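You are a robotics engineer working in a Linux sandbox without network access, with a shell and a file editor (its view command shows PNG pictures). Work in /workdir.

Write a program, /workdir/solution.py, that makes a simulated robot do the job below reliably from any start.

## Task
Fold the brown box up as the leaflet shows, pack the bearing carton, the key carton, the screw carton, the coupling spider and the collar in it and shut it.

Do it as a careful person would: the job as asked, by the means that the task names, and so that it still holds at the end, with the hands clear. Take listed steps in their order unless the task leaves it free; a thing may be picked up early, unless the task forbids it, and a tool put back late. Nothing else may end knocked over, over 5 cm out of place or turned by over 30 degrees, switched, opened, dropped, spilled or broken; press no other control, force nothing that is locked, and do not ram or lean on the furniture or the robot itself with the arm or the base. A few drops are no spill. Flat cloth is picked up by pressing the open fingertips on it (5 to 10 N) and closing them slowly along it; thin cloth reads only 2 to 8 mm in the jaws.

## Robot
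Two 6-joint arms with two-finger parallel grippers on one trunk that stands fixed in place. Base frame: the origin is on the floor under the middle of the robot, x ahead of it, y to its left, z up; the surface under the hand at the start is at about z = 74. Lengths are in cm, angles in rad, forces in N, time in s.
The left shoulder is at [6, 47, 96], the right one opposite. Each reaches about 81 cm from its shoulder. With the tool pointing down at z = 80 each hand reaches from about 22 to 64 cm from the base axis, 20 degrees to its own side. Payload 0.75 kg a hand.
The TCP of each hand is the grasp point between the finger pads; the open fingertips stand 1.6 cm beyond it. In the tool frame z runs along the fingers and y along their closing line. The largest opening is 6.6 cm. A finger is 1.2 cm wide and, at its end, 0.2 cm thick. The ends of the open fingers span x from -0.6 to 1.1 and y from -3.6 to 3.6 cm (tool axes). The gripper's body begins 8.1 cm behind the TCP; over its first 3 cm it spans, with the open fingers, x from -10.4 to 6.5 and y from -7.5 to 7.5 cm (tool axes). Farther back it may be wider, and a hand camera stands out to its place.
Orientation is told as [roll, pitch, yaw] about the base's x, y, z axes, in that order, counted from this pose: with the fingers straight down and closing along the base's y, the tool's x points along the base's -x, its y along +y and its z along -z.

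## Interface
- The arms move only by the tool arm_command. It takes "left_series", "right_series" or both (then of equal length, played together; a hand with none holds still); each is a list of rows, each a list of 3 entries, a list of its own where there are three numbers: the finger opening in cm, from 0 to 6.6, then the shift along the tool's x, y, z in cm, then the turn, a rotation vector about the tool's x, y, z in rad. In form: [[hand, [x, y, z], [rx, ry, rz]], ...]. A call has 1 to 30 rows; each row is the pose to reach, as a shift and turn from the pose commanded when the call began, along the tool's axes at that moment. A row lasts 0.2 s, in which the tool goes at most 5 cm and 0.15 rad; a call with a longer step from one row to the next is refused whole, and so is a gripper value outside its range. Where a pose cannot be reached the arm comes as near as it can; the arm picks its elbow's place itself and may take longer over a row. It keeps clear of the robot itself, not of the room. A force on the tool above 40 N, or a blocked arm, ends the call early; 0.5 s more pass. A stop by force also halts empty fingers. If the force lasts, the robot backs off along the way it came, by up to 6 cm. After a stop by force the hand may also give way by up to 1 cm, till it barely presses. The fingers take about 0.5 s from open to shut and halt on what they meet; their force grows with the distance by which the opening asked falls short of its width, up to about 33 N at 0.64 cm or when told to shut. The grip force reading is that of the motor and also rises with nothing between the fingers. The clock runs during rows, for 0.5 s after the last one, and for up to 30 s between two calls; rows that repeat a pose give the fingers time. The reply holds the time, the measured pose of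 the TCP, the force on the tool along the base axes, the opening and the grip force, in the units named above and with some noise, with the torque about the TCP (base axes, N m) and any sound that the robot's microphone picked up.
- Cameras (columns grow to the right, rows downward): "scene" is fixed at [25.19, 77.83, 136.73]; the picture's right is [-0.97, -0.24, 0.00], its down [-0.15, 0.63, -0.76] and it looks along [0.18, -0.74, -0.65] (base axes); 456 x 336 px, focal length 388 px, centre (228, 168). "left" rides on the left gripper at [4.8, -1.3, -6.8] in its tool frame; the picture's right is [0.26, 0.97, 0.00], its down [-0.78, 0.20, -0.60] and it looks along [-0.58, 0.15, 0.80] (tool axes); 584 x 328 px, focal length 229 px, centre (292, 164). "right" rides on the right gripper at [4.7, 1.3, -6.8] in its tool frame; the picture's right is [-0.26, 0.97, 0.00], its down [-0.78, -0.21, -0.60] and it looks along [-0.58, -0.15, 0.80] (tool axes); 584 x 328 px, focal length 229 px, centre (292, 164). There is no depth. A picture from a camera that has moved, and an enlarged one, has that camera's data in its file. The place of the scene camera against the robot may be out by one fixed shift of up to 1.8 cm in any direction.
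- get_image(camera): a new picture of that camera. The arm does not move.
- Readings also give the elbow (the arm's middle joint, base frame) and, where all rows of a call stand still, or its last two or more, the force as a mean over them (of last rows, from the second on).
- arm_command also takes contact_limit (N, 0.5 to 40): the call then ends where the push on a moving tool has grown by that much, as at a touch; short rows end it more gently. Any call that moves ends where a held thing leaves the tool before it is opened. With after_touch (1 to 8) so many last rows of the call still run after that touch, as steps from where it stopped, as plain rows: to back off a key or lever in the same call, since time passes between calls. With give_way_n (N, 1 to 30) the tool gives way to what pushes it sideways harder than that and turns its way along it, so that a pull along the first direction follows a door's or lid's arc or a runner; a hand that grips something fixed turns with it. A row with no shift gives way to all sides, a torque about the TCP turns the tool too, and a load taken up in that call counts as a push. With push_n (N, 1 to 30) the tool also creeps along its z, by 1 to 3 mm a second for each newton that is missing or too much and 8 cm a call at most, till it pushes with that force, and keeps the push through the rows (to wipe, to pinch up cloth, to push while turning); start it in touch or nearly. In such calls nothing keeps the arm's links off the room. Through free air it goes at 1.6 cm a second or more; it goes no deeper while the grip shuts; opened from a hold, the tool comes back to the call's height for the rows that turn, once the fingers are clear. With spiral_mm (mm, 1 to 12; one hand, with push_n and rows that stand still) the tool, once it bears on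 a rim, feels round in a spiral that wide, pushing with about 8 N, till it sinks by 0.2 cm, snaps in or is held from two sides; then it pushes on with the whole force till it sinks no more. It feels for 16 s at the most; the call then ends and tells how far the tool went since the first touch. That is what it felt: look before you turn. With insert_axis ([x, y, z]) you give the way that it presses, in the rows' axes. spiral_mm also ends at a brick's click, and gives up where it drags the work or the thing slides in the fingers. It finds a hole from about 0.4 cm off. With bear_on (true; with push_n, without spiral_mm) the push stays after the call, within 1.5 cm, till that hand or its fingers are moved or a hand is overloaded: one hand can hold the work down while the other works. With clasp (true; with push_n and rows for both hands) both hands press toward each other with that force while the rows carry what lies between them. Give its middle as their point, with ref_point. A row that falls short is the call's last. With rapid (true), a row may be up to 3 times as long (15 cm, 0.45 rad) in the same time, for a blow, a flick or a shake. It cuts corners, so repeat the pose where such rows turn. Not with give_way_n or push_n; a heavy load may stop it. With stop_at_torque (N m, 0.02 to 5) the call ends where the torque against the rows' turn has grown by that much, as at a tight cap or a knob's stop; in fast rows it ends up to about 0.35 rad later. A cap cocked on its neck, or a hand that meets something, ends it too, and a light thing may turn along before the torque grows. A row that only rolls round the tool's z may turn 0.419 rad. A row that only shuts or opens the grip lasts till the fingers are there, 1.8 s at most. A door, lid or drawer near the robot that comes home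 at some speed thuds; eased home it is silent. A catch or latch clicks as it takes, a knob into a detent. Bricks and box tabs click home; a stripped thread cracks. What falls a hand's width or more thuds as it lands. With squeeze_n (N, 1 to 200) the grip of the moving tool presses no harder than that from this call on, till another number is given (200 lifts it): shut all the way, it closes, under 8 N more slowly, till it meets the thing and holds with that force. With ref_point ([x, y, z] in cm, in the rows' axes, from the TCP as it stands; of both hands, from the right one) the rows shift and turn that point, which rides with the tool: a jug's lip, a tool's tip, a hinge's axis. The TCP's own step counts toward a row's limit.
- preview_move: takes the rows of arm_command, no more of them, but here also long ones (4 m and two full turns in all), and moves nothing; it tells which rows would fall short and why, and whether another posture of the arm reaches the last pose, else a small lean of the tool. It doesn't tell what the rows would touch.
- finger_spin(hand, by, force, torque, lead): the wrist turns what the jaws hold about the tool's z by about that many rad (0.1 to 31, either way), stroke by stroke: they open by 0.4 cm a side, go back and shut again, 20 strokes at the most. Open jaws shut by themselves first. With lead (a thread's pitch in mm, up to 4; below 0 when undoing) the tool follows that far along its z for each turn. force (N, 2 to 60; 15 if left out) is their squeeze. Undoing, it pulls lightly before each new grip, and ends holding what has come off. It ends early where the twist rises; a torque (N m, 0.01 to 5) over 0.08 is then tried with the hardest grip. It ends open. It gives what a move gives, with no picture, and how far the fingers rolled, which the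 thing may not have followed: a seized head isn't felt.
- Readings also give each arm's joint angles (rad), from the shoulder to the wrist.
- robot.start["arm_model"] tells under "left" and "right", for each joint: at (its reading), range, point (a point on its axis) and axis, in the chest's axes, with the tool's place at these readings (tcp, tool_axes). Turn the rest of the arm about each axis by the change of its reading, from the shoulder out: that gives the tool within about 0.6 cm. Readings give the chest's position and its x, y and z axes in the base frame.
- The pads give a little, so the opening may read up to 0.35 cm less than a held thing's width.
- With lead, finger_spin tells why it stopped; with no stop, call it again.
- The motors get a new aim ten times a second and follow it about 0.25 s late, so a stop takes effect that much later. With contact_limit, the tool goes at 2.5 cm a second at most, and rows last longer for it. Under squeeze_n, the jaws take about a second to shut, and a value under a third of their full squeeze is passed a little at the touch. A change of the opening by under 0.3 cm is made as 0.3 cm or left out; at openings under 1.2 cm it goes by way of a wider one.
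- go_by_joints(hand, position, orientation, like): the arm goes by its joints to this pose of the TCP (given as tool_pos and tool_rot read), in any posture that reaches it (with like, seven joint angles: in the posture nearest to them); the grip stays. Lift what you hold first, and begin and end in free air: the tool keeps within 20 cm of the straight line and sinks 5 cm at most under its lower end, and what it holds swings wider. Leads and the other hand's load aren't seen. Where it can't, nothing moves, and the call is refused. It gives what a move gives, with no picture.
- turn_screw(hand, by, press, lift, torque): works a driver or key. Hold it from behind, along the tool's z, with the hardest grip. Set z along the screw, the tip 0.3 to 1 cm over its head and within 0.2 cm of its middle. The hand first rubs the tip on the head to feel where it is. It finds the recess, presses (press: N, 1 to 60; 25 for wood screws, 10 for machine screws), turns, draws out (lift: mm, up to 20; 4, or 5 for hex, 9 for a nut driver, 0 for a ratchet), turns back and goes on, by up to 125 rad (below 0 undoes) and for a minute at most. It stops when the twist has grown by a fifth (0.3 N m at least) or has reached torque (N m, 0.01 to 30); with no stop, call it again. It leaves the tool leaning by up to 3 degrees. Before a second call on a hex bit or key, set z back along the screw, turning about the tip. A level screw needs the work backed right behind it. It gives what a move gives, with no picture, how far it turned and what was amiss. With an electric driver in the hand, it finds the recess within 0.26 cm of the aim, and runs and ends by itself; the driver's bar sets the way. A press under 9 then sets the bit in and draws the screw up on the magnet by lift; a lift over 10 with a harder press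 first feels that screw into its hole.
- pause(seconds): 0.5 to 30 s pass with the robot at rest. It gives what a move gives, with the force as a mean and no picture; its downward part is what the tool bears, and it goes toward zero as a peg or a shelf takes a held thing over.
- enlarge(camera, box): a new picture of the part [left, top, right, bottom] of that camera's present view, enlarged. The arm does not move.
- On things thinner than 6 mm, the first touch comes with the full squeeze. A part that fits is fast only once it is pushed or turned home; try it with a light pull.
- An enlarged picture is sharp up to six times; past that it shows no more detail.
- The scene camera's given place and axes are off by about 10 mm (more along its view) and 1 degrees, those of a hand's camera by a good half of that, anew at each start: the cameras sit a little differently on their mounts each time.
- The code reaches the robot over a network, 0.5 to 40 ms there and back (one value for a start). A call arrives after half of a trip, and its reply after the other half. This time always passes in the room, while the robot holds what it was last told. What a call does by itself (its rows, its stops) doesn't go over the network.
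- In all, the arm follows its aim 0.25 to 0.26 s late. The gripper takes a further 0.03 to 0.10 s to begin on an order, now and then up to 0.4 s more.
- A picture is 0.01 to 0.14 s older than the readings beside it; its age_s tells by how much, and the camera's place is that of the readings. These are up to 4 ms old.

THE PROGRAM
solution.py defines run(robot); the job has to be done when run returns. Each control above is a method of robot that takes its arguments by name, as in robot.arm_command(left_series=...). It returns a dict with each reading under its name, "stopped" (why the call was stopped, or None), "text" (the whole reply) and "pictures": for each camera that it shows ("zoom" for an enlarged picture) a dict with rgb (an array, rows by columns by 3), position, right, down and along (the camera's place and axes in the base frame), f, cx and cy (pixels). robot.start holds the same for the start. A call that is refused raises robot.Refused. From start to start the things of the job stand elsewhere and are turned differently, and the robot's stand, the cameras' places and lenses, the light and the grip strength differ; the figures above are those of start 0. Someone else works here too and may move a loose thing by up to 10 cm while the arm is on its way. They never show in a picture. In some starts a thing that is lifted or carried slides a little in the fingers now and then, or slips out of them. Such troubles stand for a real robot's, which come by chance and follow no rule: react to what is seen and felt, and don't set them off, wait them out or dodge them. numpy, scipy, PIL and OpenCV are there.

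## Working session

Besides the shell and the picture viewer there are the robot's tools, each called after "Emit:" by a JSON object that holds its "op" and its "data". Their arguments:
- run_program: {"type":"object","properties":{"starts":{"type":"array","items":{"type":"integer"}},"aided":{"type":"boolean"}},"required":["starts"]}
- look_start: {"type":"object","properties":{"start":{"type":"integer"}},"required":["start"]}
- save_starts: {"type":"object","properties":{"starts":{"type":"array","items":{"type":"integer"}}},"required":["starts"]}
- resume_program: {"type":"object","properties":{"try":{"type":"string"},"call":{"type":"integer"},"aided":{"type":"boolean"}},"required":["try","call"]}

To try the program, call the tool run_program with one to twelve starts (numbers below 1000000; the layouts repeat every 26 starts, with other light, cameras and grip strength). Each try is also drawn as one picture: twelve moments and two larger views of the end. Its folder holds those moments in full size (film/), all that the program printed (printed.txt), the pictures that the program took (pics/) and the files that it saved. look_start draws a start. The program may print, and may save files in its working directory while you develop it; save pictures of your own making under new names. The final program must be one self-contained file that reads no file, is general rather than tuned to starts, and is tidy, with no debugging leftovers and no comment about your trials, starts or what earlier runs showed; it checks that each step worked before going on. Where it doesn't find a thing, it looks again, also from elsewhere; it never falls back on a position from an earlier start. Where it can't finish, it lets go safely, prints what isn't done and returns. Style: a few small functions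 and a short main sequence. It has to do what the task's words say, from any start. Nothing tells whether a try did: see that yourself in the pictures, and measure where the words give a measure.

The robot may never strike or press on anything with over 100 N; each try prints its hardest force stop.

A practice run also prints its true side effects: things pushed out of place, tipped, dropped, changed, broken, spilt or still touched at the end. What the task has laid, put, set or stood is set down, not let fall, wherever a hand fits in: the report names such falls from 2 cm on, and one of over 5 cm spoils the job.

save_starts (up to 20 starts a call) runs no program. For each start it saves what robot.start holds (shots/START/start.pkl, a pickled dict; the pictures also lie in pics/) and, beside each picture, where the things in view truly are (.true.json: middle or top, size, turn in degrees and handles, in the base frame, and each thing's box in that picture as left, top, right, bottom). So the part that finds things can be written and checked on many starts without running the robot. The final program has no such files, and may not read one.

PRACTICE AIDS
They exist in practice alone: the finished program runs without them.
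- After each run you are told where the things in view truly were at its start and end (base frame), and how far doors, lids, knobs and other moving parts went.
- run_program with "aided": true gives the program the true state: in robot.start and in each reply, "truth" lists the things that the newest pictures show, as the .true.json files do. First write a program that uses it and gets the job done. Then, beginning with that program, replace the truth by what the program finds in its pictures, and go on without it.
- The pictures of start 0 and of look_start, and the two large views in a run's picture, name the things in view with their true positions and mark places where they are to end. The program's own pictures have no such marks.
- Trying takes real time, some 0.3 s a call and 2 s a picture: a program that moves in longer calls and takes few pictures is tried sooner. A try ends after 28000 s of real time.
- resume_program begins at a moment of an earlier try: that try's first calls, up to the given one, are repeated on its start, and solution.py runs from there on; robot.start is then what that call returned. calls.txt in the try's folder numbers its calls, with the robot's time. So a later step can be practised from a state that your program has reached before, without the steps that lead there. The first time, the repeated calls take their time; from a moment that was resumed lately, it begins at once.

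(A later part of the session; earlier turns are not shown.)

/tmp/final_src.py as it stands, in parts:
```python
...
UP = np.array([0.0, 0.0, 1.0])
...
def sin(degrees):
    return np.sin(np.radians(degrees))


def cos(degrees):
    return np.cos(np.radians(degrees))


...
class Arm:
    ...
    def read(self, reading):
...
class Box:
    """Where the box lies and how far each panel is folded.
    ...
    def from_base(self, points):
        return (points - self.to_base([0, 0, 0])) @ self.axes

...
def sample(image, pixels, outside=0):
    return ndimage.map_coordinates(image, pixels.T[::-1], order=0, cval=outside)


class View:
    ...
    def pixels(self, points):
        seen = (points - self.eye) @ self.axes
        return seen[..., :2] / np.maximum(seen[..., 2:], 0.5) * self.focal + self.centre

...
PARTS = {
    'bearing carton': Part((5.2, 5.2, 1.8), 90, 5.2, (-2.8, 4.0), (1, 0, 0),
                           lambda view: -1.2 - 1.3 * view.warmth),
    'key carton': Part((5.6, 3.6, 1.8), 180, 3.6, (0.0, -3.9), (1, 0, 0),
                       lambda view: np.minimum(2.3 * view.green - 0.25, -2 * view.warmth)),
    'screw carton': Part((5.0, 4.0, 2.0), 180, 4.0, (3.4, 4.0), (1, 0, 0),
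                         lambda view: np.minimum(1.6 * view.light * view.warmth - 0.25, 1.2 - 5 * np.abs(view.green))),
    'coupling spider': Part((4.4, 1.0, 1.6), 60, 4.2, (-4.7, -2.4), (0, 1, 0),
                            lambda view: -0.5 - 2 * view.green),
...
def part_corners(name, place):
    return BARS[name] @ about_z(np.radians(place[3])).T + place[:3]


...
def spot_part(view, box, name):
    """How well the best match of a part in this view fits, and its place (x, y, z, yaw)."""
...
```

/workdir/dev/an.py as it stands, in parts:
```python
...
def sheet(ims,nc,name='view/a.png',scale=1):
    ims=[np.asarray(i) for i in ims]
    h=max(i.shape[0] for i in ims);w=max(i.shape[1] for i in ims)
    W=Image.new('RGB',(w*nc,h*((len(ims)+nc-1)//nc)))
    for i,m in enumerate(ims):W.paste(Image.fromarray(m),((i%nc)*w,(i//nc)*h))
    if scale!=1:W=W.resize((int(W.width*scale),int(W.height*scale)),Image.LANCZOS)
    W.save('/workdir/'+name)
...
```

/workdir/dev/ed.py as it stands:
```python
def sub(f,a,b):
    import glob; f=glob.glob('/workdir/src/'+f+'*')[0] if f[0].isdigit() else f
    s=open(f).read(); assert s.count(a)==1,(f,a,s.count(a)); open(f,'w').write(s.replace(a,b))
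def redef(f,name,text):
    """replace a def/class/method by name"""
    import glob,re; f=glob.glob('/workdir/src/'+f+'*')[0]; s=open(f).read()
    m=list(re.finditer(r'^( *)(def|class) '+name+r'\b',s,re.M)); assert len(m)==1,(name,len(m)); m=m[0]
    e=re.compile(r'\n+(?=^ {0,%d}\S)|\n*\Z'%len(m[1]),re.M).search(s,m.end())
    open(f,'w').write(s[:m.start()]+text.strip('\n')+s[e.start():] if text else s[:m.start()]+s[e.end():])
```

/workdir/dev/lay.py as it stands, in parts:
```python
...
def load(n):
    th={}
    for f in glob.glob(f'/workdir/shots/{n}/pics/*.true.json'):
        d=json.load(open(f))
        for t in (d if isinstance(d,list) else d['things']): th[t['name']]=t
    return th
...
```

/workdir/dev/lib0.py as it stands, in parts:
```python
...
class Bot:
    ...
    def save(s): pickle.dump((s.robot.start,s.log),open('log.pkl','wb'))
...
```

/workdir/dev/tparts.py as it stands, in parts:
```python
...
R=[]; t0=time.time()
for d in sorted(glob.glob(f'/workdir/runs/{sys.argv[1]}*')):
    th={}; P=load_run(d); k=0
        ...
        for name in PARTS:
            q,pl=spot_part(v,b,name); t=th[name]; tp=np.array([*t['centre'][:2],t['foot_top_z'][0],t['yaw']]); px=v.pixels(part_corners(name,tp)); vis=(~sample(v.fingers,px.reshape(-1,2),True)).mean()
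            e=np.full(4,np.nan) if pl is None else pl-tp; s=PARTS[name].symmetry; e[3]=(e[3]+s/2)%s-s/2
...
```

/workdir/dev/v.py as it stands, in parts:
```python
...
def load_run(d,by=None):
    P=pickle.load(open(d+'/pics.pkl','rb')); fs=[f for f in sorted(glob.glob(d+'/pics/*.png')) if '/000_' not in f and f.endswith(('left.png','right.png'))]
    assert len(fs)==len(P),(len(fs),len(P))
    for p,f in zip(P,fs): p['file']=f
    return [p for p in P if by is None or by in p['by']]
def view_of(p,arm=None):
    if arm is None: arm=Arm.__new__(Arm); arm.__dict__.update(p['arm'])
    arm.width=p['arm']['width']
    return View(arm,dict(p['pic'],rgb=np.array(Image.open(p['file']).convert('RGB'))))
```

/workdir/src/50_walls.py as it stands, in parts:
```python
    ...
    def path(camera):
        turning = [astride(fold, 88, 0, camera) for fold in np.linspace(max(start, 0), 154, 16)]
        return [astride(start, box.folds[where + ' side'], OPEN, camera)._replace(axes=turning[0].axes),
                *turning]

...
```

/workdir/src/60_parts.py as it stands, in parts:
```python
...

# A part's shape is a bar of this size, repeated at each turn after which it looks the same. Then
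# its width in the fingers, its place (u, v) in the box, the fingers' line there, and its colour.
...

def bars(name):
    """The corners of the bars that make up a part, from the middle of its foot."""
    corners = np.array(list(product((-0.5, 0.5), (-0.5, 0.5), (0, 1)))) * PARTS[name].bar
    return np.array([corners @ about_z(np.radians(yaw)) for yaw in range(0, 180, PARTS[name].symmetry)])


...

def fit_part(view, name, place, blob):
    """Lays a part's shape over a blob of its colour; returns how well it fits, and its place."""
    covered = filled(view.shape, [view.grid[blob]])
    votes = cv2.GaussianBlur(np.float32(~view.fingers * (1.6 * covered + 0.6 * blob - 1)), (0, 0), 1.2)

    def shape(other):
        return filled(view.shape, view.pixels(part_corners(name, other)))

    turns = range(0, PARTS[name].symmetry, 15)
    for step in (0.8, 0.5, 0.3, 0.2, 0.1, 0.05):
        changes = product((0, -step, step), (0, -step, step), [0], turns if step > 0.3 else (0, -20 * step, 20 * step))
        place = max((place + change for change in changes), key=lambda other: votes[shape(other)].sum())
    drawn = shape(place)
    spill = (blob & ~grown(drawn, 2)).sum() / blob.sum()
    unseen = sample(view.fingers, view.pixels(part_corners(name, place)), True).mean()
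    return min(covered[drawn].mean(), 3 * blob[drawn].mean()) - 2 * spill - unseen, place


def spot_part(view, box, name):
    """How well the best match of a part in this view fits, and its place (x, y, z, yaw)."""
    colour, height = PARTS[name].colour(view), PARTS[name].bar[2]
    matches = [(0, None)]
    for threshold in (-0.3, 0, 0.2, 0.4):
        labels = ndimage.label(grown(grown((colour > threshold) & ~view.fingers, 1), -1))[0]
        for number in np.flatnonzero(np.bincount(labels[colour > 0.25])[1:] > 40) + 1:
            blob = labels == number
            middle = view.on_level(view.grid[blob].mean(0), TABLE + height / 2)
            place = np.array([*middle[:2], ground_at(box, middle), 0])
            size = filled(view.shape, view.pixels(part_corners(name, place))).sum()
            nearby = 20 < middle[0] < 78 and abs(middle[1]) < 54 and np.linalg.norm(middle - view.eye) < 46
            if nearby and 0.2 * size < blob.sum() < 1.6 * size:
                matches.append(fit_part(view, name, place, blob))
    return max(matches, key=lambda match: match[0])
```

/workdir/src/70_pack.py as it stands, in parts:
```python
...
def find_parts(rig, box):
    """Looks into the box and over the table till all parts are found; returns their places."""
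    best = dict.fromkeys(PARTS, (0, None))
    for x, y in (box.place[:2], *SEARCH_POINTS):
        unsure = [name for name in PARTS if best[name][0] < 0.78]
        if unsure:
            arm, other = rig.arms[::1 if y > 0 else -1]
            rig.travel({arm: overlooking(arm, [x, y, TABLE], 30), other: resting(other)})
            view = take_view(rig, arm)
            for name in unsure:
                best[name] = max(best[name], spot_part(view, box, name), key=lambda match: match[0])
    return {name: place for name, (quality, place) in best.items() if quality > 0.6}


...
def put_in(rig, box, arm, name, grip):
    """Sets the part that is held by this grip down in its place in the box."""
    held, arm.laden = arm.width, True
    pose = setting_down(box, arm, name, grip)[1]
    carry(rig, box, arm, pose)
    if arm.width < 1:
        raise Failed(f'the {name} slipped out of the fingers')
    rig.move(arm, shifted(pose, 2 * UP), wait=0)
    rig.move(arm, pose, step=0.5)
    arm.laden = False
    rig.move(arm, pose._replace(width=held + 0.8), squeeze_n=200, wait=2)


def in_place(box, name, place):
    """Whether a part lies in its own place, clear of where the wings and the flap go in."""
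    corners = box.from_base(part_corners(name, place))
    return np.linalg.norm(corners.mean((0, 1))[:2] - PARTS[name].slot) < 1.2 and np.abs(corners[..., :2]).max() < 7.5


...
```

```bash
cd /workdir; cat > dev/inbox.py <<'E'
import sys; sys.path.insert(0,'/workdir/dev')
from v import *
ims=[]
for run,ns in eval(sys.argv[1]):
    P=load_run(glob.glob(f'/workdir/runs/{run}')[0])
    for n in ns:
        p=next(p for p in P if p['n']>=n); v=view_of(p); b=Box(*p['box'][:2]); im=np.ascontiguousarray(np.uint8(255*(v.rgb/255)**.8)); o=[]
        for name in PARTS:
            q,pl=spot_part(v,b,name)
            if pl is not None and q>.3:
                o.append('%s %.2f %s'%(name[:3],q,pl[:2])); cv2.polylines(im,[cv2.convexHull(np.int32(x)) for x in v.pixels(part_corners(name,pl))[:3]],True,(255,255,0))
        print(run,p['n'],p['hand'],p['by'][0],*o); ims.append(im[:,100:484] if len(sys.argv)>2 else im)
sheet(ims,3 if len(sys.argv)>2 else 2)
E
python dev/inbox.py "[('078_start13',(841,880,913,1246)),('078_start1',(851,1080)),('078_start20',(901,))]" crop
```

```text
078_start13 843 right pick_up bea 0.67 [ 53.47 -28.24] scr 0.75 [ 57.29 -32.55] cou 0.50 [ 46.32 -28.64]
078_start13 881 right find_parts cou 0.93 [45.25 -9.84]
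078_start13 914 right find_parts cou 0.89 [ 51.94 -10.23] col 0.41 [ 53.92 -22.54]
078_start13 1247 right find_parts col 0.60 [40.48 15.36]
078_start1 851 right look
078_start1 1081 right find_parts scr 0.79 [21.91 -3.42] cou 0.99 [28.4   4.88]
078_start20 902 left find_parts
```

View /workdir/view/a.png

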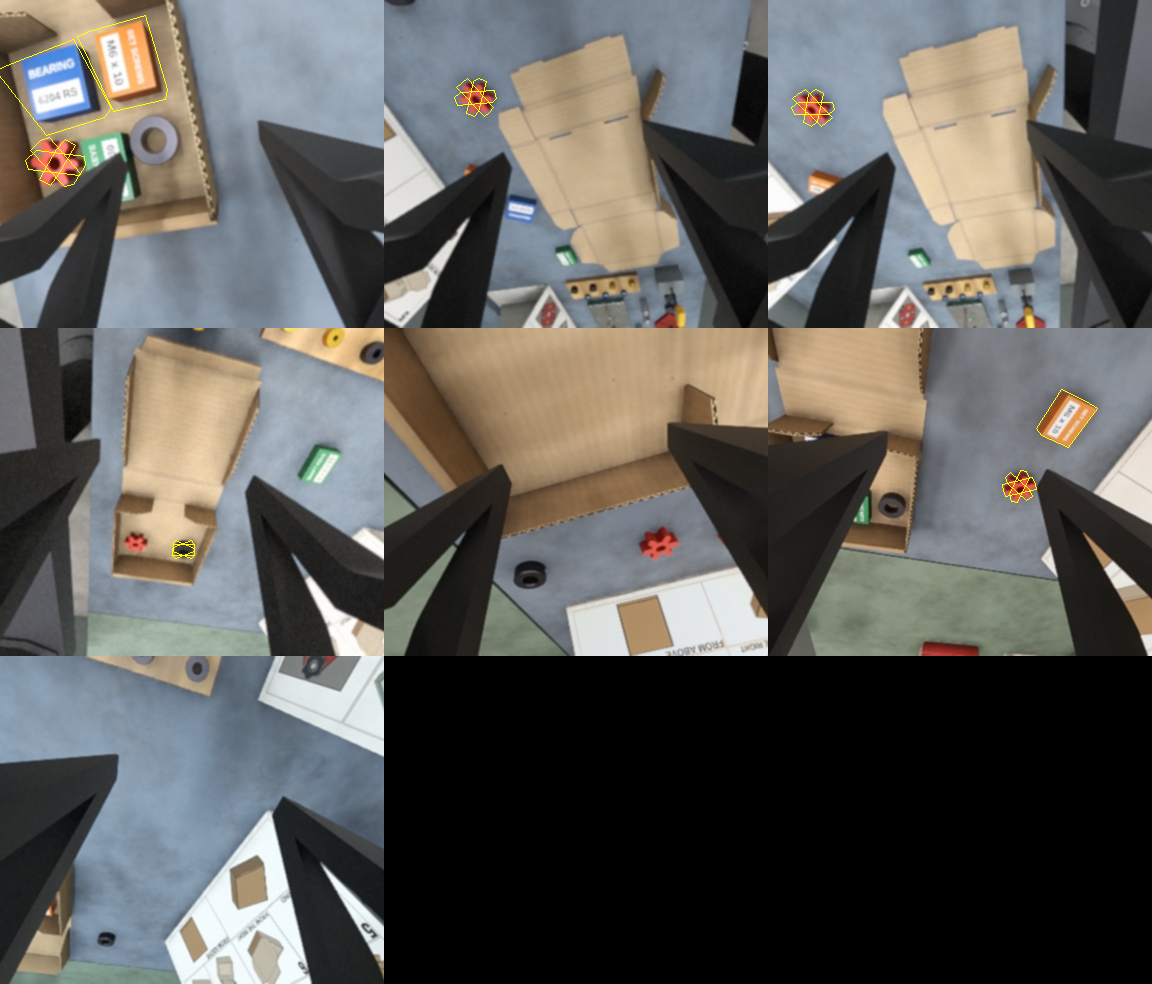

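```bash
cd /workdir; sed -i "s|sorted(glob.glob(d+'/pics/\*.png'))|sorted(glob.glob(d+'/pics/*.png'),key=lambda f:int(f.split('/')[-1].split('_')[0]))|" dev/v.py; python dev/inbox.py "[('078_start13',(841,880,913,1246)),('078_start1',(852,1080)),('078_start20',(901,))]" crop
```

```text
078_start13 843 right pick_up
078_start13 881 right find_parts bea 0.43 [57.82 -1.32] scr 0.95 [ 61.73 -10.17] cou 0.94 [29.   -8.04]
078_start13 914 right find_parts bea 0.43 [57.76 -1.31] key 0.92 [33.7  -9.51] scr 0.93 [ 61.74 -10.23] cou 0.96 [28.17 -7.94]
078_start13 1247 right find_parts key 0.95 [33.71 -9.55] scr 0.98 [36.92 -1.29] cou 0.96 [28.91 -8.14]
078_start1 853 right find_parts key 0.91 [33.87 -9.53]
078_start1 1081 right find_parts key 0.93 [33.85 -9.5 ] scr 0.99 [36.97 -1.5 ] cou 0.96 [29.11 -8.43]
078_start20 902 left find_parts bea 0.94 [30.35 -3.87] key 1.00 [33.63  4.21] scr 0.99 [36.63 -4.16] cou 0.97 [28.61  1.92] col 0.92 [37.87  2.01]
```

View /workdir/view/a.png

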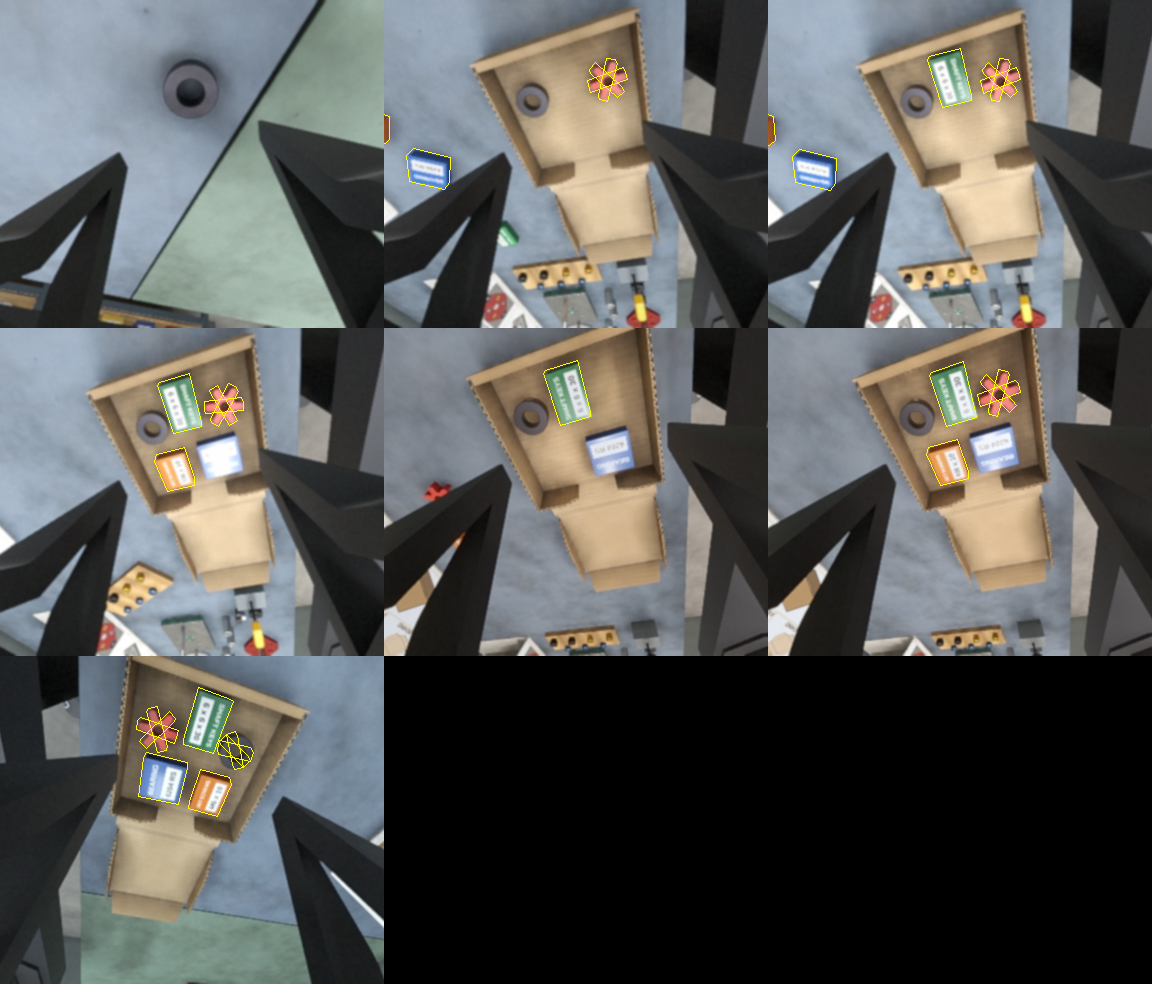

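```bash
cd /workdir; cat > dev/cols.py <<'E'
import sys; sys.path.insert(0,'/workdir/dev')
from v import *
D={k:[] for k in list(PARTS)+['bg']}
for d in sorted(glob.glob(f'/workdir/runs/{sys.argv[1]}*')):
    for p in load_run(d):
        if not {'find_parts','pick_up'}&set(p['by']): continue
        v=view_of(p); X=np.dstack([v.light,v.warmth,v.green])
        for t in p['truth'] or []:
            k=t['name']
            if k not in PARTS or np.linalg.norm(v.eye-t['centre'])>42: continue
            c=np.array([*t['centre'][:2],t['foot_top_z'][1]])+[*(p['box'][0]-p['true'][0])[:2],0]; a=np.radians(np.arange(0,360,15)); ring=np.c_[np.cos(a),np.sin(a),0*a]
            px=v.pixels(c+ring*{'collar':1.5,'coupling spider':1.1}.get(k,1.6)); bg=v.pixels(c+ring*4.2-UP)
            if sample(v.fingers,bg,True).any(): continue
            S=np.array([sample(X[...,i],px) for i in range(3)]).T; S=S[np.argsort(S[:,0])[4:12]] if 'carton' in k else S
            D[k].append(np.median(S,0)); D['bg'].append(np.median([sample(X[...,i],bg) for i in range(3)],1))
im=np.full((400,1200,3),255,np.uint8)
for k,c in zip(D,[(0,0,255),(0,160,0),(255,150,0),(255,0,0),(0,0,0),(170,170,170)]):
    for l,w,g in D[k]:
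        for i,(x,y) in enumerate((((w+2.4)/3.6,1-l/1.6),((w+2.4)/3.6,.5-g/1.2),(.5+g/1.2,1-l/1.6))): cv2.circle(im,(int(400*(i+np.clip(x,0,1))),int(400*y)),2,c,-1)
for i in (0,1):
    for w in(-2,-1,0,1): cv2.putText(im,'|%d'%w,(int(400*(i+(w+2.4)/3.6)),395),0,.4,(0,0,0))
for l in(.5,1,1.5): cv2.putText(im,'_%.1f'%l,(0,int(400*(1-l/1.6))),0,.4,(0,0,0))
for g in(-.4,-.2,0,.2,.4): cv2.putText(im,'_%.1f'%g,(400,int(400*(.5-g/1.2))),0,.4,(0,0,0)); cv2.putText(im,'|%.1f'%g,(int(800+400*(.5+g/1.2)),395),0,.4,(0,0,0))
sheet([im],1)
E
python dev/cols.py 078
```

```text
(no output)
```

View /workdir/view/a.png

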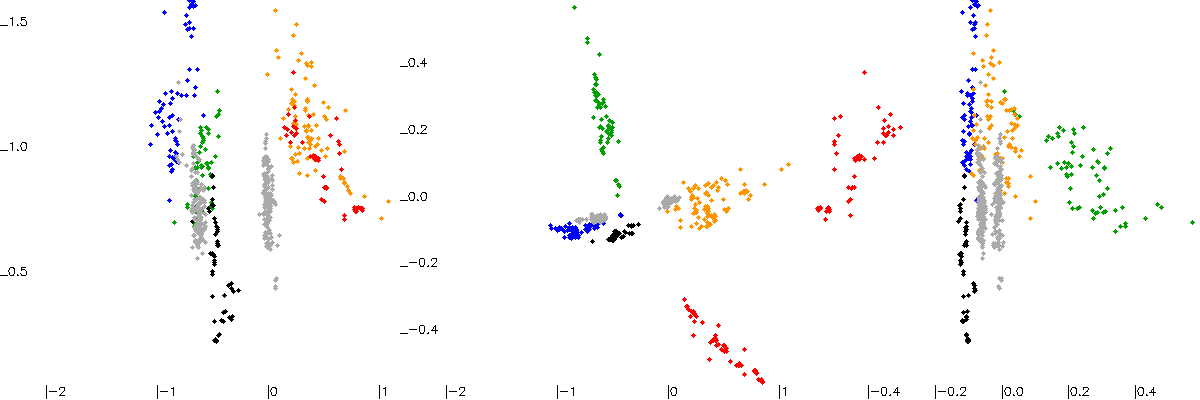

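```bash
cd /workdir; cat > /tmp/e.py <<'E'
import sys,re; sys.path.insert(0,'dev')
from ed import *
f='src/60_parts.py'; s=open(f).read(); a=s.index("# A part's shape"); b=s.index('def bars')
s=s[:a]+'''def blueness(light, warmth, green):
    return np.maximum(-1.2 - 1.3 * warmth, -2.5 * light * (warmth + 0.45) - 0.85)


def greenness(light, warmth, green):
    return np.minimum(2.3 * green * np.maximum(1.3 * light, 1) - 0.25, -2 * warmth)


def orangeness(light, warmth, green):
    return np.minimum(1.6 * light * warmth - 0.2, 1.2 - 5 * np.abs(green))


def redness(light, warmth, green):
    return -0.5 - 2 * green


def blackness(light, warmth, green):
    """Blackened steel is dark, or violet where it shines."""
    dark = 0.8 - 1.8 * light - 3 * np.abs(green + 0.08) * (light > 0.2) - np.maximum(warmth + 0.25, 0)
    violet = np.minimum(8 * (0.12 * warmth - green) - 0.3, 0.8 - 3 * np.abs(warmth + 0.48))
    return np.maximum(dark, np.minimum(violet, 1.3 - light))


# A part's shape is a bar of this size, repeated at each turn after which it looks the same. Then
# its width in the fingers, its place (u, v) in the box, the fingers' line there, and its colour.
Part = namedtuple('Part', 'bar symmetry width slot closing colour')
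PARTS = {
    'bearing carton': Part((5.2, 5.2, 1.8), 90, 5.2, (-2.8, 4.0), (1, 0, 0), blueness),
    'key carton': Part((5.6, 3.6, 1.8), 180, 3.6, (0.0, -3.9), (1, 0, 0), greenness),
    'screw carton': Part((5.0, 4.0, 2.0), 180, 4.0, (3.4, 4.0), (1, 0, 0), orangeness),
    'coupling spider': Part((4.4, 1.0, 1.6), 60, 4.2, (-4.7, -2.4), (0, 1, 0), redness),
    'collar': Part((3.9, 1.1, 1.6), 30, 4.0, (4.7, -2.4), (0, 1, 0), blackness),
}


'''+s[b:]
open(f,'w').write(s)
sub('60',"PARTS[name].colour(view), ","PARTS[name].colour(view.light, view.warmth, view.green), ")
sub('60',"(-0.3, 0, 0.2, 0.4)","(-0.5, -0.3, -0.15, 0, 0.2, 0.4)")
sub('60',"labels[colour > 0.25])","labels[colour > max(threshold, 0)])")
E
python /tmp/e.py
cat > dev/tparts.py <<'E'
import sys; sys.path.insert(0,'/workdir/dev')
from v import *
from multiprocessing import Pool
cv2.setNumThreads(0)
def one(p):
    v=view_of(p); b=Box(p['box'][0],p['box'][1]); th={t['name']:t for t in p['truth'] or []}; R=[]; t0=time.process_time()
    for name in PARTS:
        q,pl=spot_part(v,b,name); t=th.get(name,dict(centre=[0,0,0],foot_top_z=[0],yaw=0)); tp=np.array([*(t['centre'][:2]+(p['box'][0]-p['true'][0])[:2]),t['foot_top_z'][0],t['yaw']]); C=part_corners(name,tp).reshape(-1,3); px=v.pixels(C); vis=(~sample(v.fingers,px,True)).mean()*(name in th)
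        a,e=b.from_base(C),b.from_base(v.eye); x=a+(e-a)*(4.9-a[:,2:])/(e[2]-a[:,2:]); vis*=((np.abs(a[:,:2]).max(1)<8.2)==(np.abs(x[:,:2]).max(1)<8.2)).all()
        e=np.full(4,np.nan) if pl is None else pl-tp; s=PARTS[name].symmetry; e[3]=(e[3]+s/2)%s-s/2
        c=(px if pl is None or q<.5 else v.pixels(part_corners(name,pl))).reshape(-1,2).mean(0); im=cv2.resize(cv2.getRectSubPix(np.uint8(v.rgb),(64,64),tuple(map(float,np.clip(c,0,600)))),None,fx=1.5,fy=1.5)
        if pl is not None: cv2.polylines(im,[cv2.convexHull(np.int32((v.pixels(part_corners(name,pl)).reshape(-1,2)-c+32)*1.5))],True,(255,255,0))
        cv2.putText(im,'%s %.2f'%(name[:3],q),(1,10),0,.4,(0,255,255)); cv2.putText(im,'%s %d'%(p['file'].split('start')[1].split('/')[0],p['n']),(1,93),0,.35,(0,255,255))
        R.append((name,vis,q,e,np.linalg.norm(v.eye-tp[:3]),im,time.process_time()-t0))
    return R
P=[p for d in sorted(glob.glob(f'/workdir/runs/{sys.argv[1]}*')) for p in load_run(d) if set(sys.argv[2].split(','))&set(p['by'])][::int(sys.argv[3])]
R=sum(Pool(2).map(one,P),[]); print(len(R)//5,'views, s per view',np.mean([r[6] for r in R[4::5]])); bad=[]
for name in PARTS:
    X=sorted([r for r in R if r[0]==name],key=lambda r:r[2]); good=[r for r in X if r[1]==1 and r[4]<42]; ok=[r for r in X if r[2]>.75 and np.hypot(*r[3][:2])<1.8]; wrong=[r for r in X if r[2]>.5 and np.hypot(*r[3][:2])>1.8][::-1]
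    print(name,'q',np.percentile([r[2] for r in good] or [0],[0,5,20,50]),len(good),'err',np.abs([r[3] for r in ok] or [0]).max(0),len(ok),'wrong',len(wrong),np.array([r[2] for r in wrong[:4]]))
    bad+=[r[5] for r in wrong[:6]+[r for r in good if r[2]<.75][:6]]
if bad: sheet(bad,12)
E
python dev/tparts.py 078 find_parts,pick_up 1
```

```text
336 views, s per view 0.47012878417857157
bearing carton q [0.91 0.92 0.96 0.99] 56 err [0.27 0.68 0.   5.  ] 81 wrong 1 [0.69]
key carton q [0.97 0.99 0.99 1.  ] 60 err [0.36 0.61 0.   5.  ] 81 wrong 10 [0.73 0.69 0.67 0.67]
screw carton q [0.81 0.97 0.98 0.99] 70 err [0.28 0.59 0.   5.  ] 126 wrong 63 [0.95 0.88 0.88 0.87]
coupling spider q [0.92 0.93 0.94 0.98] 65 err [0.39 0.9  0.   9.  ] 94 wrong 0 []
collar q [0.87 0.93 0.96 0.98] 61 err [ 0.41  0.71  0.   15.  ] 93 wrong 51 [0.92 0.92 0.88 0.88]
```

View /workdir/view/a.png

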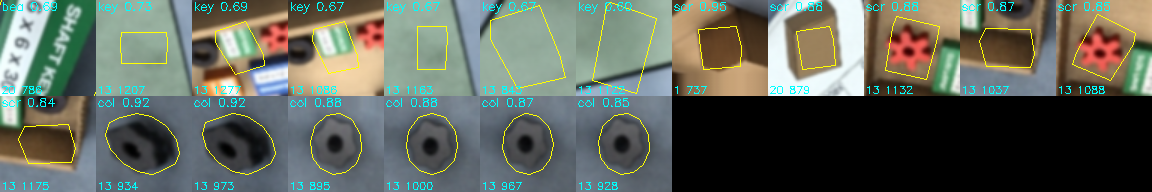

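```bash
cd /workdir; python - <<'E'
import sys,pickle,glob,numpy as np; sys.path.insert(0,'dev')
from lay import load
import collections
D=collections.defaultdict(list)
def add(th,key):
    for t in th:
        if 'brown box' in t['name']: continue
        c=t.get('centre') or t.get('top')
        if c and 18<c[0]<80 and abs(c[1])<60: D[t['name']].append([*c[:2],c[1]-key,*sorted(t.get('size',[0,0,0]))[::-1][:2]])
K={}
for n in range(26):
    th=load(n); K[n]=th.get('yellow hex key',{'centre':[0,np.nan]})['centre'][1]; add(th.values(),K[n])
for d in glob.glob('runs/07[478]*'):
    for p in pickle.load(open(d+'/pics.pkl','rb'))[:60]: add(p['truth'] or [],K[int(d.split('start')[1])%26])
np.set_printoptions(precision=1,suppress=True)
print(K)
for k,v in D.items(): v=np.array(v); print(k,np.nanmin(v,0)[:3],np.nanmax(v,0))
E
```

```text
{0: nan, 1: 51.5, 2: nan, 3: nan, 4: 31.5, 5: nan, 6: nan, 7: nan, 8: nan, 9: nan, 10: nan, 11: nan, 12: nan, 13: 31.5, 14: 41.5, 15: nan, 16: nan, 17: nan, 18: nan, 19: nan, 20: 41.5, 21: nan, 22: 41.5, 23: nan, 24: nan, 25: nan}
bearing carton [ 50.5  -1.  -32.5] [ 61.6  40.6 -14.4   5.2   5.2]
key carton [ 49.9  -8.3 -39.8] [ 61.8  31.2 -14.6   5.6   3.6]
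screw carton [ 45.5 -21.  -61.2] [ 67.1  29.1 -25.5   5.    4. ]
coupling spider [ 46.4 -27.1 -55.7] [ 66.7  13.2 -30.9   4.4   3.9]
collar [ 50.8 -36.6 -68.1] [ 66.9   4.9 -59.4   4.    4. ]
yellow hex key [30.5 31.5  0. ] [30.5 56.5  0.  10.8  7.2]
small drill bush [39.8 31.  -0.5] [44.9 56.  -0.5  2.2  1.8]
key block [30.5 31.5  0. ] [30.5 56.5  0.   6.   6. ]
large drill bush [50.  31.  -0.5] [55.1 56.  -0.5  2.2  2.2]
star knob [30.  42.2 10.7] [30.  52.2 18.5  3.6  3.1]
rest button [42.4 36.   4.5] [47.5 46.   4.5  1.9  1.8]
jig base [48.5 51.  19.5] [48.5 51.  19.5 18.  11. ]
spacer sleeve [37.5 45.5 14. ] [37.5 55.5 20.5  4.2  2.2]
leaflet [ 76.1   5.2 -36.3] [ 76.1   5.2 -36.3  42.   26.5]
bush block [47.5 33.5  2. ] [47.5 53.5  2.  19.2  9. ]
```

```bash
cd /workdir; cat > /tmp/e.py <<'E'
import sys,re; sys.path.insert(0,'dev')
from ed import *
sub('60',"labels[colour > max(threshold, 0)])","labels[colour > 0.25])")
sub('60',"(-0.5, -0.3, -0.15, 0, 0.2, 0.4)","(-0.3, -0.15, 0, 0.2, 0.4)")
sub('60',"8 * (0.12 * warmth - green) - 0.3, 0.8","11 * (0.12 * warmth - green) - 0.3, 0.8")
sub('60',"-2.5 * light * (warmth + 0.45) - 0.85","-2.5 * light * (warmth + 0.45) - 0.75")
sub('60',"""            nearby = 20 < middle[0] < 78 and abs(middle[1]) < 54 and np.linalg.norm(middle - view.eye) < 46
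""","""            nearby = in_work_area(*middle[:2]) and np.linalg.norm(middle - view.eye) < 46
""")
sub('60',"def fit_part(",'''def in_work_area(x, y):
    """Whether a place is within reach and not among the other job's things on the left."""
    return 20 < x < 78 and -54 < y < np.interp(x, [33, 50], [28, 54])


def fit_part(''')
E
python /tmp/e.py; python dev/tparts.py 078 find_parts,pick_up 1; cp view/a.png view/b.png; python dev/tparts.py '07[47]' look 2; python -c "
from PIL import Image
a,b=Image.open('view/a.png'),Image.open('view/b.png'); c=Image.new('RGB',(max(a.width,b.width),a.height+b.height)); c.paste(b); c.paste(a,(0,b.height)); c.save('view/a.png')"
```

```text
336 views, s per view 0.3029504283720239
bearing carton q [0.   0.66 0.94 0.99] 56 err [0.34 0.78 0.   6.  ] 76 wrong 0 []
key carton q [0.97 0.99 0.99 1.  ] 60 err [0.36 0.61 0.   5.  ] 81 wrong 2 [0.69 0.67]
screw carton q [0.69 0.84 0.94 0.97] 70 err [0.3  0.53 0.   5.  ] 124 wrong 5 [0.72 0.71 0.71 0.7 ]
coupling spider q [0.92 0.93 0.94 0.98] 65 err [0.39 0.9  0.   9.  ] 94 wrong 0 []
collar q [0.82 0.83 0.93 0.95] 61 err [ 0.41  0.5   0.   14.  ] 74 wrong 28 [0.79 0.69 0.67 0.66]
138 views, s per view 0.21026093485507255
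bearing carton q [0.86 0.98 0.99 1.  ] 64 err [1.67 1.64 0.   3.  ] 83 wrong 7 [1. 1. 1. 1.]
key carton q [0.5 0.8 1.  1. ] 25 err [1.56 1.28 0.   4.  ] 28 wrong 4 [1.   1.   1.   0.75]
screw carton q [0.97 0.97 0.97 0.97] 5 err [1.33 1.68 0.   2.  ] 10 wrong 3 [0.78 0.69 0.62]
coupling spider q [0. 0. 0. 0.] 0 err [0.05 0.14 0.   6.  ] 1 wrong 0 []
collar q [0. 0. 0. 0.] 0 err 0 0 wrong 0 []
```

View /workdir/view/a.png

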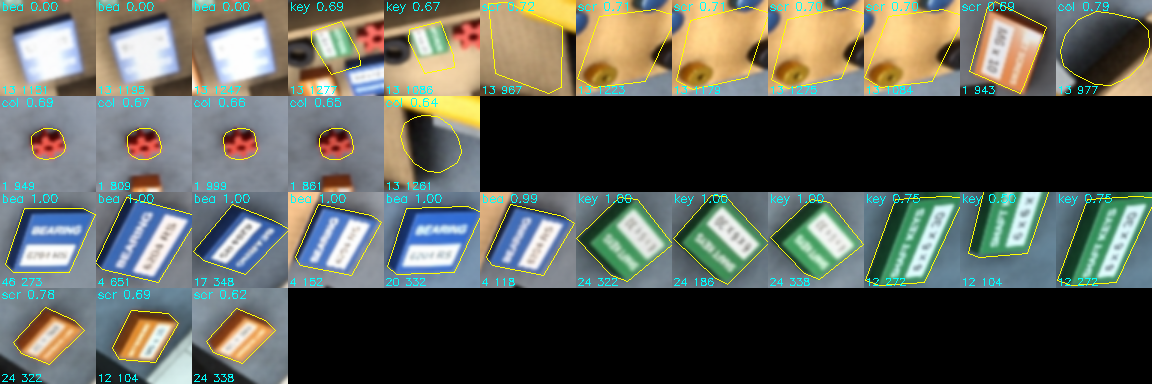

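```bash
cd /workdir; cat > /tmp/e.py <<'E'
import sys,re; sys.path.insert(0,'dev')
from ed import *
sub('60',"-2.5 * light * (warmth + 0.45) - 0.75","-2.5 * light * (warmth + 0.45) - 0.6")
sub('60',"(-2.8, 4.0)","(-2.9, 4.6)"); sub('60',"(3.4, 4.0)","(3.5, 4.6)"); sub('60',"(-4.7, -2.4)","(-4.6, -1.6)"); sub('60',"(4.7, -2.4)","(4.5, -1.6)"); sub('60',"(0.0, -3.9)","(0.0, -3.8)")
sub('60',"    return min(covered[drawn].mean(), 3 * blob[drawn].mean()) - 2 * spill - unseen, place","""    coloured = blob[drawn].mean() / (0.33 if name.endswith('carton') else 0.6)
    return min(covered[drawn].mean(), coloured) - 2 * spill - unseen, place""")
sub('70',"< 0.78]","< 0.86]"); sub('70',"quality > 0.6}","quality > 0.75}"); sub('70',"held + 0.8","held + 0.6")
sub('70',"np.abs(corners[..., :2]).max() < 7.5","np.abs(corners[..., :2] - [-0.15, 0.15]).max() < 7.4")
E
python /tmp/e.py; python dev/tparts.py 078 find_parts,pick_up 1; for s in 20 1; do grep -E "swing_lid|tuck_flap|press_lid|close_lid" runs/078_start$s/full.txt | cut -c1-140; done
```

```text
336 views, s per view 0.30500798029464277
bearing carton q [0.88 0.9  0.95 0.98] 56 err [0.27 0.78 0.   5.  ] 81 wrong 1 [0.54]
key carton q [0.97 0.99 0.99 1.  ] 60 err [0.36 0.61 0.   5.  ] 81 wrong 2 [0.69 0.67]
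screw carton q [0.69 0.84 0.94 0.97] 70 err [0.3  0.53 0.   5.  ] 124 wrong 5 [0.72 0.71 0.71 0.7 ]
coupling spider q [0.92 0.93 0.94 0.98] 65 err [0.39 0.9  0.   9.  ] 94 wrong 0 []
collar q [0.82 0.83 0.93 0.95] 61 err [ 0.41  0.5   0.   14.  ] 74 wrong 14 [0.79 0.64 0.61 0.6 ]
931 swing_lid r e[0.2 -0.0 -0.0] F[-3 -1 2] w6.60 g0 
932 swing_lid r e[1.2 -3.3 -0.3] F[-4 -6 -1] w6.60 g0 lid=8
933 swing_lid r e[0.1 -0.2 -0.1] F[-2 -4 1] w6.60 g0 
936 swing_lid r e[0.1 -0.2 -0.0] F[-4 -5 1] w6.60 g0 lid=49
937 swing_lid r e[0.2 0.1 0.7] F[2 -0 0] w6.60 g0 lid=46
938 swing_lid r e[0.1 0.1 0.3] F[-0 0 4] w6.60 g0 lid=59
942 tuck_flap l e[0.0 0.0 0.1] F[0 0 3] w5.42 g0 lid=68
943 tuck_flap l e[-0.2 -0.0 -0.1] F[4 -6 0] w5.13 g0 
944 tuck_flap l e[-0.2 -0.3 0.2] F[4 -5 -1] w4.62 g0 bw=88 lid=70 flap=73
945 tuck_flap l e[-0.2 -0.6 0.4] F[4 -4 -2] w4.06 g1 bw=85 lid=73 flap=89
946 tuck_flap l e[-0.2 -0.8 0.7] F[4 -2 -1] w3.52 g0 lid=71 flap=108
947 tuck_flap l e[-0.2 -0.8 0.9] F[3 2 4] w3.13 g1 flap=117
948 tuck_flap l e[-0.3 -0.8 0.8] F[1 1 4] w3.15 g2 lid=75
949 tuck_flap l e[-0.3 -1.0 0.9] F[0 1 4] w3.23 g2 lid=78
950 tuck_flap l e[-0.3 -1.0 0.8] F[-0 1 2] w3.57 g1 lid=81 flap=112
951 tuck_flap l e[-0.1 -1.1 1.1] F[-2 1 10] w5.92 g1 bw=89 lid=78 flap=92
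952 press_lid l e[-0.1 -0.9 1.3] F[2 -5 9] w3.47 g0 bw=86 lid=80 flap=88 @33.5 0.4 -0.3
953 press_lid l e[-0.1 -0.9 2.1] F[-4 2 29] w3.38 g0 wt=91
954 press_lid l e[-0.0 -1.0 3.0] F[-1 1 3] w3.43 g0 iw=85 wt=94 stopped in row 4 (left hand): the force on the tool passed its limit at 47 N
964 swing_lid r e[-0.1 -0.1 -0.3] F[4 8 -1] w6.60 g0 
965 swing_lid r e[0.0 -0.0 -0.2] F[-4 -7 0] w6.60 g0 
966 swing_lid r e[0.0 0.0 0.1] F[2 2 -2] w6.60 g0 
967 swing_lid r e[0.0 0.1 0.1] F[1 0 2] w6.60 g0 
970 tuck_flap l e[-0.1 0.1 -0.0] F[-0 -0 2] w5.41 g0 
971 tuck_flap l e[-0.1 0.0 -0.1] F[4 -6 -2] w5.10 g0 
972 tuck_flap l e[-0.2 -0.4 0.1] F[4 -5 -3] w4.59 g0 
973 tuck_flap l e[-0.3 -0.6 0.4] F[4 -4 -1] w4.32 g1 
974 tuck_flap l e[-0.1 -0.4 0.6] F[4 1 -0] w3.64 g1 @33.8 -0.2 -0.3
975 tuck_flap l e[0.4 -0.3 1.1] F[-0 9 10] w3.09 g1 @34.1 -0.5 -1.0
976 tuck_flap l e[0.6 -0.6 2.1] F[-4 15 20] w2.99 g0 @34.3 -0.8 -1.0
977 tuck_flap l e[0.8 -1.0 3.2] F[-6 16 28] w3.13 g0 
978 tuck_flap l e[0.8 -1.3 4.2] F[-0 2 3] w3.57 g0  stopped in row 3 (left hand): the force on the tool passed its limit at 40 N (the readin
988 swing_lid r e[0.1 -0.1 -0.2] F[4 7 -2] w6.60 g0 
989 swing_lid r e[0.1 -0.2 -0.1] F[-3 -5 1] w6.60 g0 
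990 swing_lid r e[0.1 0.1 0.2] F[1 1 -3] w6.60 g0 
991 swing_lid r e[0.0 -0.0 0.0] F[1 0 3] w6.60 g0 
994 tuck_flap l e[-0.1 -0.0 0.0] F[0 -1 2] w5.37 g0 
995 tuck_flap l e[-0.1 0.0 -0.3] F[4 -5 -2] w5.07 g0 
996 tuck_flap l e[-0.3 -0.4 -0.0] F[5 -6 -2] w4.78 g0 
997 tuck_flap l e[-0.2 -0.5 0.2] F[4 -4 -2] w4.10 g0 
998 tuck_flap l e[-0.0 -0.4 0.4] F[3 -0 -1] w3.67 g2 flap=95 @34.7 -1.5 -1.3
999 tuck_flap l e[-0.1 -0.8 0.8] F[2 1 4] w3.21 g1 lid=73 flap=111
1000 tuck_flap l e[-0.2 -0.8 0.8] F[2 1 1] w2.31 g3 lid=77 flap=123
1001 tuck_flap l e[-0.3 -0.9 0.8] F[1 -0 3] w3.25 g2 lid=79 flap=112
1002 tuck_flap l e[-0.4 -0.9 0.8] F[-1 2 3] w3.59 g1 lid=81 flap=107
1003 tuck_flap l e[-0.1 -0.2 0.1] F[-4 5 2] w6.05 g0 lid=85 flap=91
1004 press_lid l e[-0.1 0.1 -0.3] F[4 -7 -2] w3.47 g0 lid=88
1005 press_lid l e[-0.3 0.3 -0.8] F[1 -1 2] w3.49 g0 lid=92 flap=87
1006 press_lid l e[-0.4 0.5 -0.6] F[-3 3 12] w3.42 g0 flap=85
1007 close_lid r e[-0.1 0.1 0.3] F[4 3 -3] w6.60 g0 lid=95
1138 swing_lid l e[0.2 0.1 -0.1] F[-4 2 2] w6.59 g0 
1139 swing_lid l e[1.0 2.6 -0.3] F[-4 6 -1] w6.59 g0 lid=8
1140 swing_lid l e[0.2 0.1 -0.1] F[-2 5 -1] w6.59 g0 
1143 swing_lid l e[0.0 0.1 -0.0] F[-4 7 -0] w6.59 g0 lid=49
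1144 swing_lid l e[0.0 -0.1 0.2] F[4 -4 -2] w6.59 g0 
1145 swing_lid l e[0.0 -0.2 0.3] F[-0 -1 4] w6.59 g0 lid=59
1149 tuck_flap r e[0.0 0.1 0.2] F[0 0 4] w5.36 g0 lid=67
1150 tuck_flap r e[0.0 0.1 0.0] F[4 5 -1] w5.05 g0 
1151 tuck_flap r e[-0.0 0.3 0.2] F[4 4 -1] w4.77 g1 lid=71 flap=75 bw=88
1152 tuck_flap r e[-0.0 0.6 0.5] F[4 2 -1] w4.10 g1 flap=91 bw=85
1153 tuck_flap r e[-0.0 0.9 0.9] F[0 -1 3] w3.57 g1 flap=109
1154 tuck_flap r e[-0.0 0.8 0.8] F[0 -2 4] w3.12 g1 flap=119
1155 tuck_flap r e[-0.0 0.8 0.8] F[2 -2 3] w3.12 g2 lid=76
1156 tuck_flap r e[-0.1 0.9 0.9] F[2 1 2] w3.27 g2 lid=78
1157 tuck_flap r e[-0.1 0.9 0.8] F[1 0 3] w3.63 g2 lid=81 flap=112
1158 tuck_flap r e[-0.0 0.2 0.1] F[-3 -5 2] w6.00 g0 lid=85 flap=91 bw=87
1159 press_lid r e[-0.0 0.0 -0.0] F[4 6 -3] w3.50 g0 
1160 press_lid r e[-0.2 -0.2 -0.5] F[0 2 2] w3.50 g0 lid=91 flap=88
1161 press_lid r e[-0.3 -0.4 -0.5] F[-2 -2 11] w3.50 g0 lid=94 flap=85
1162 close_lid l e[-0.2 0.0 0.1] F[4 -4 -3] w6.59 g0 
```

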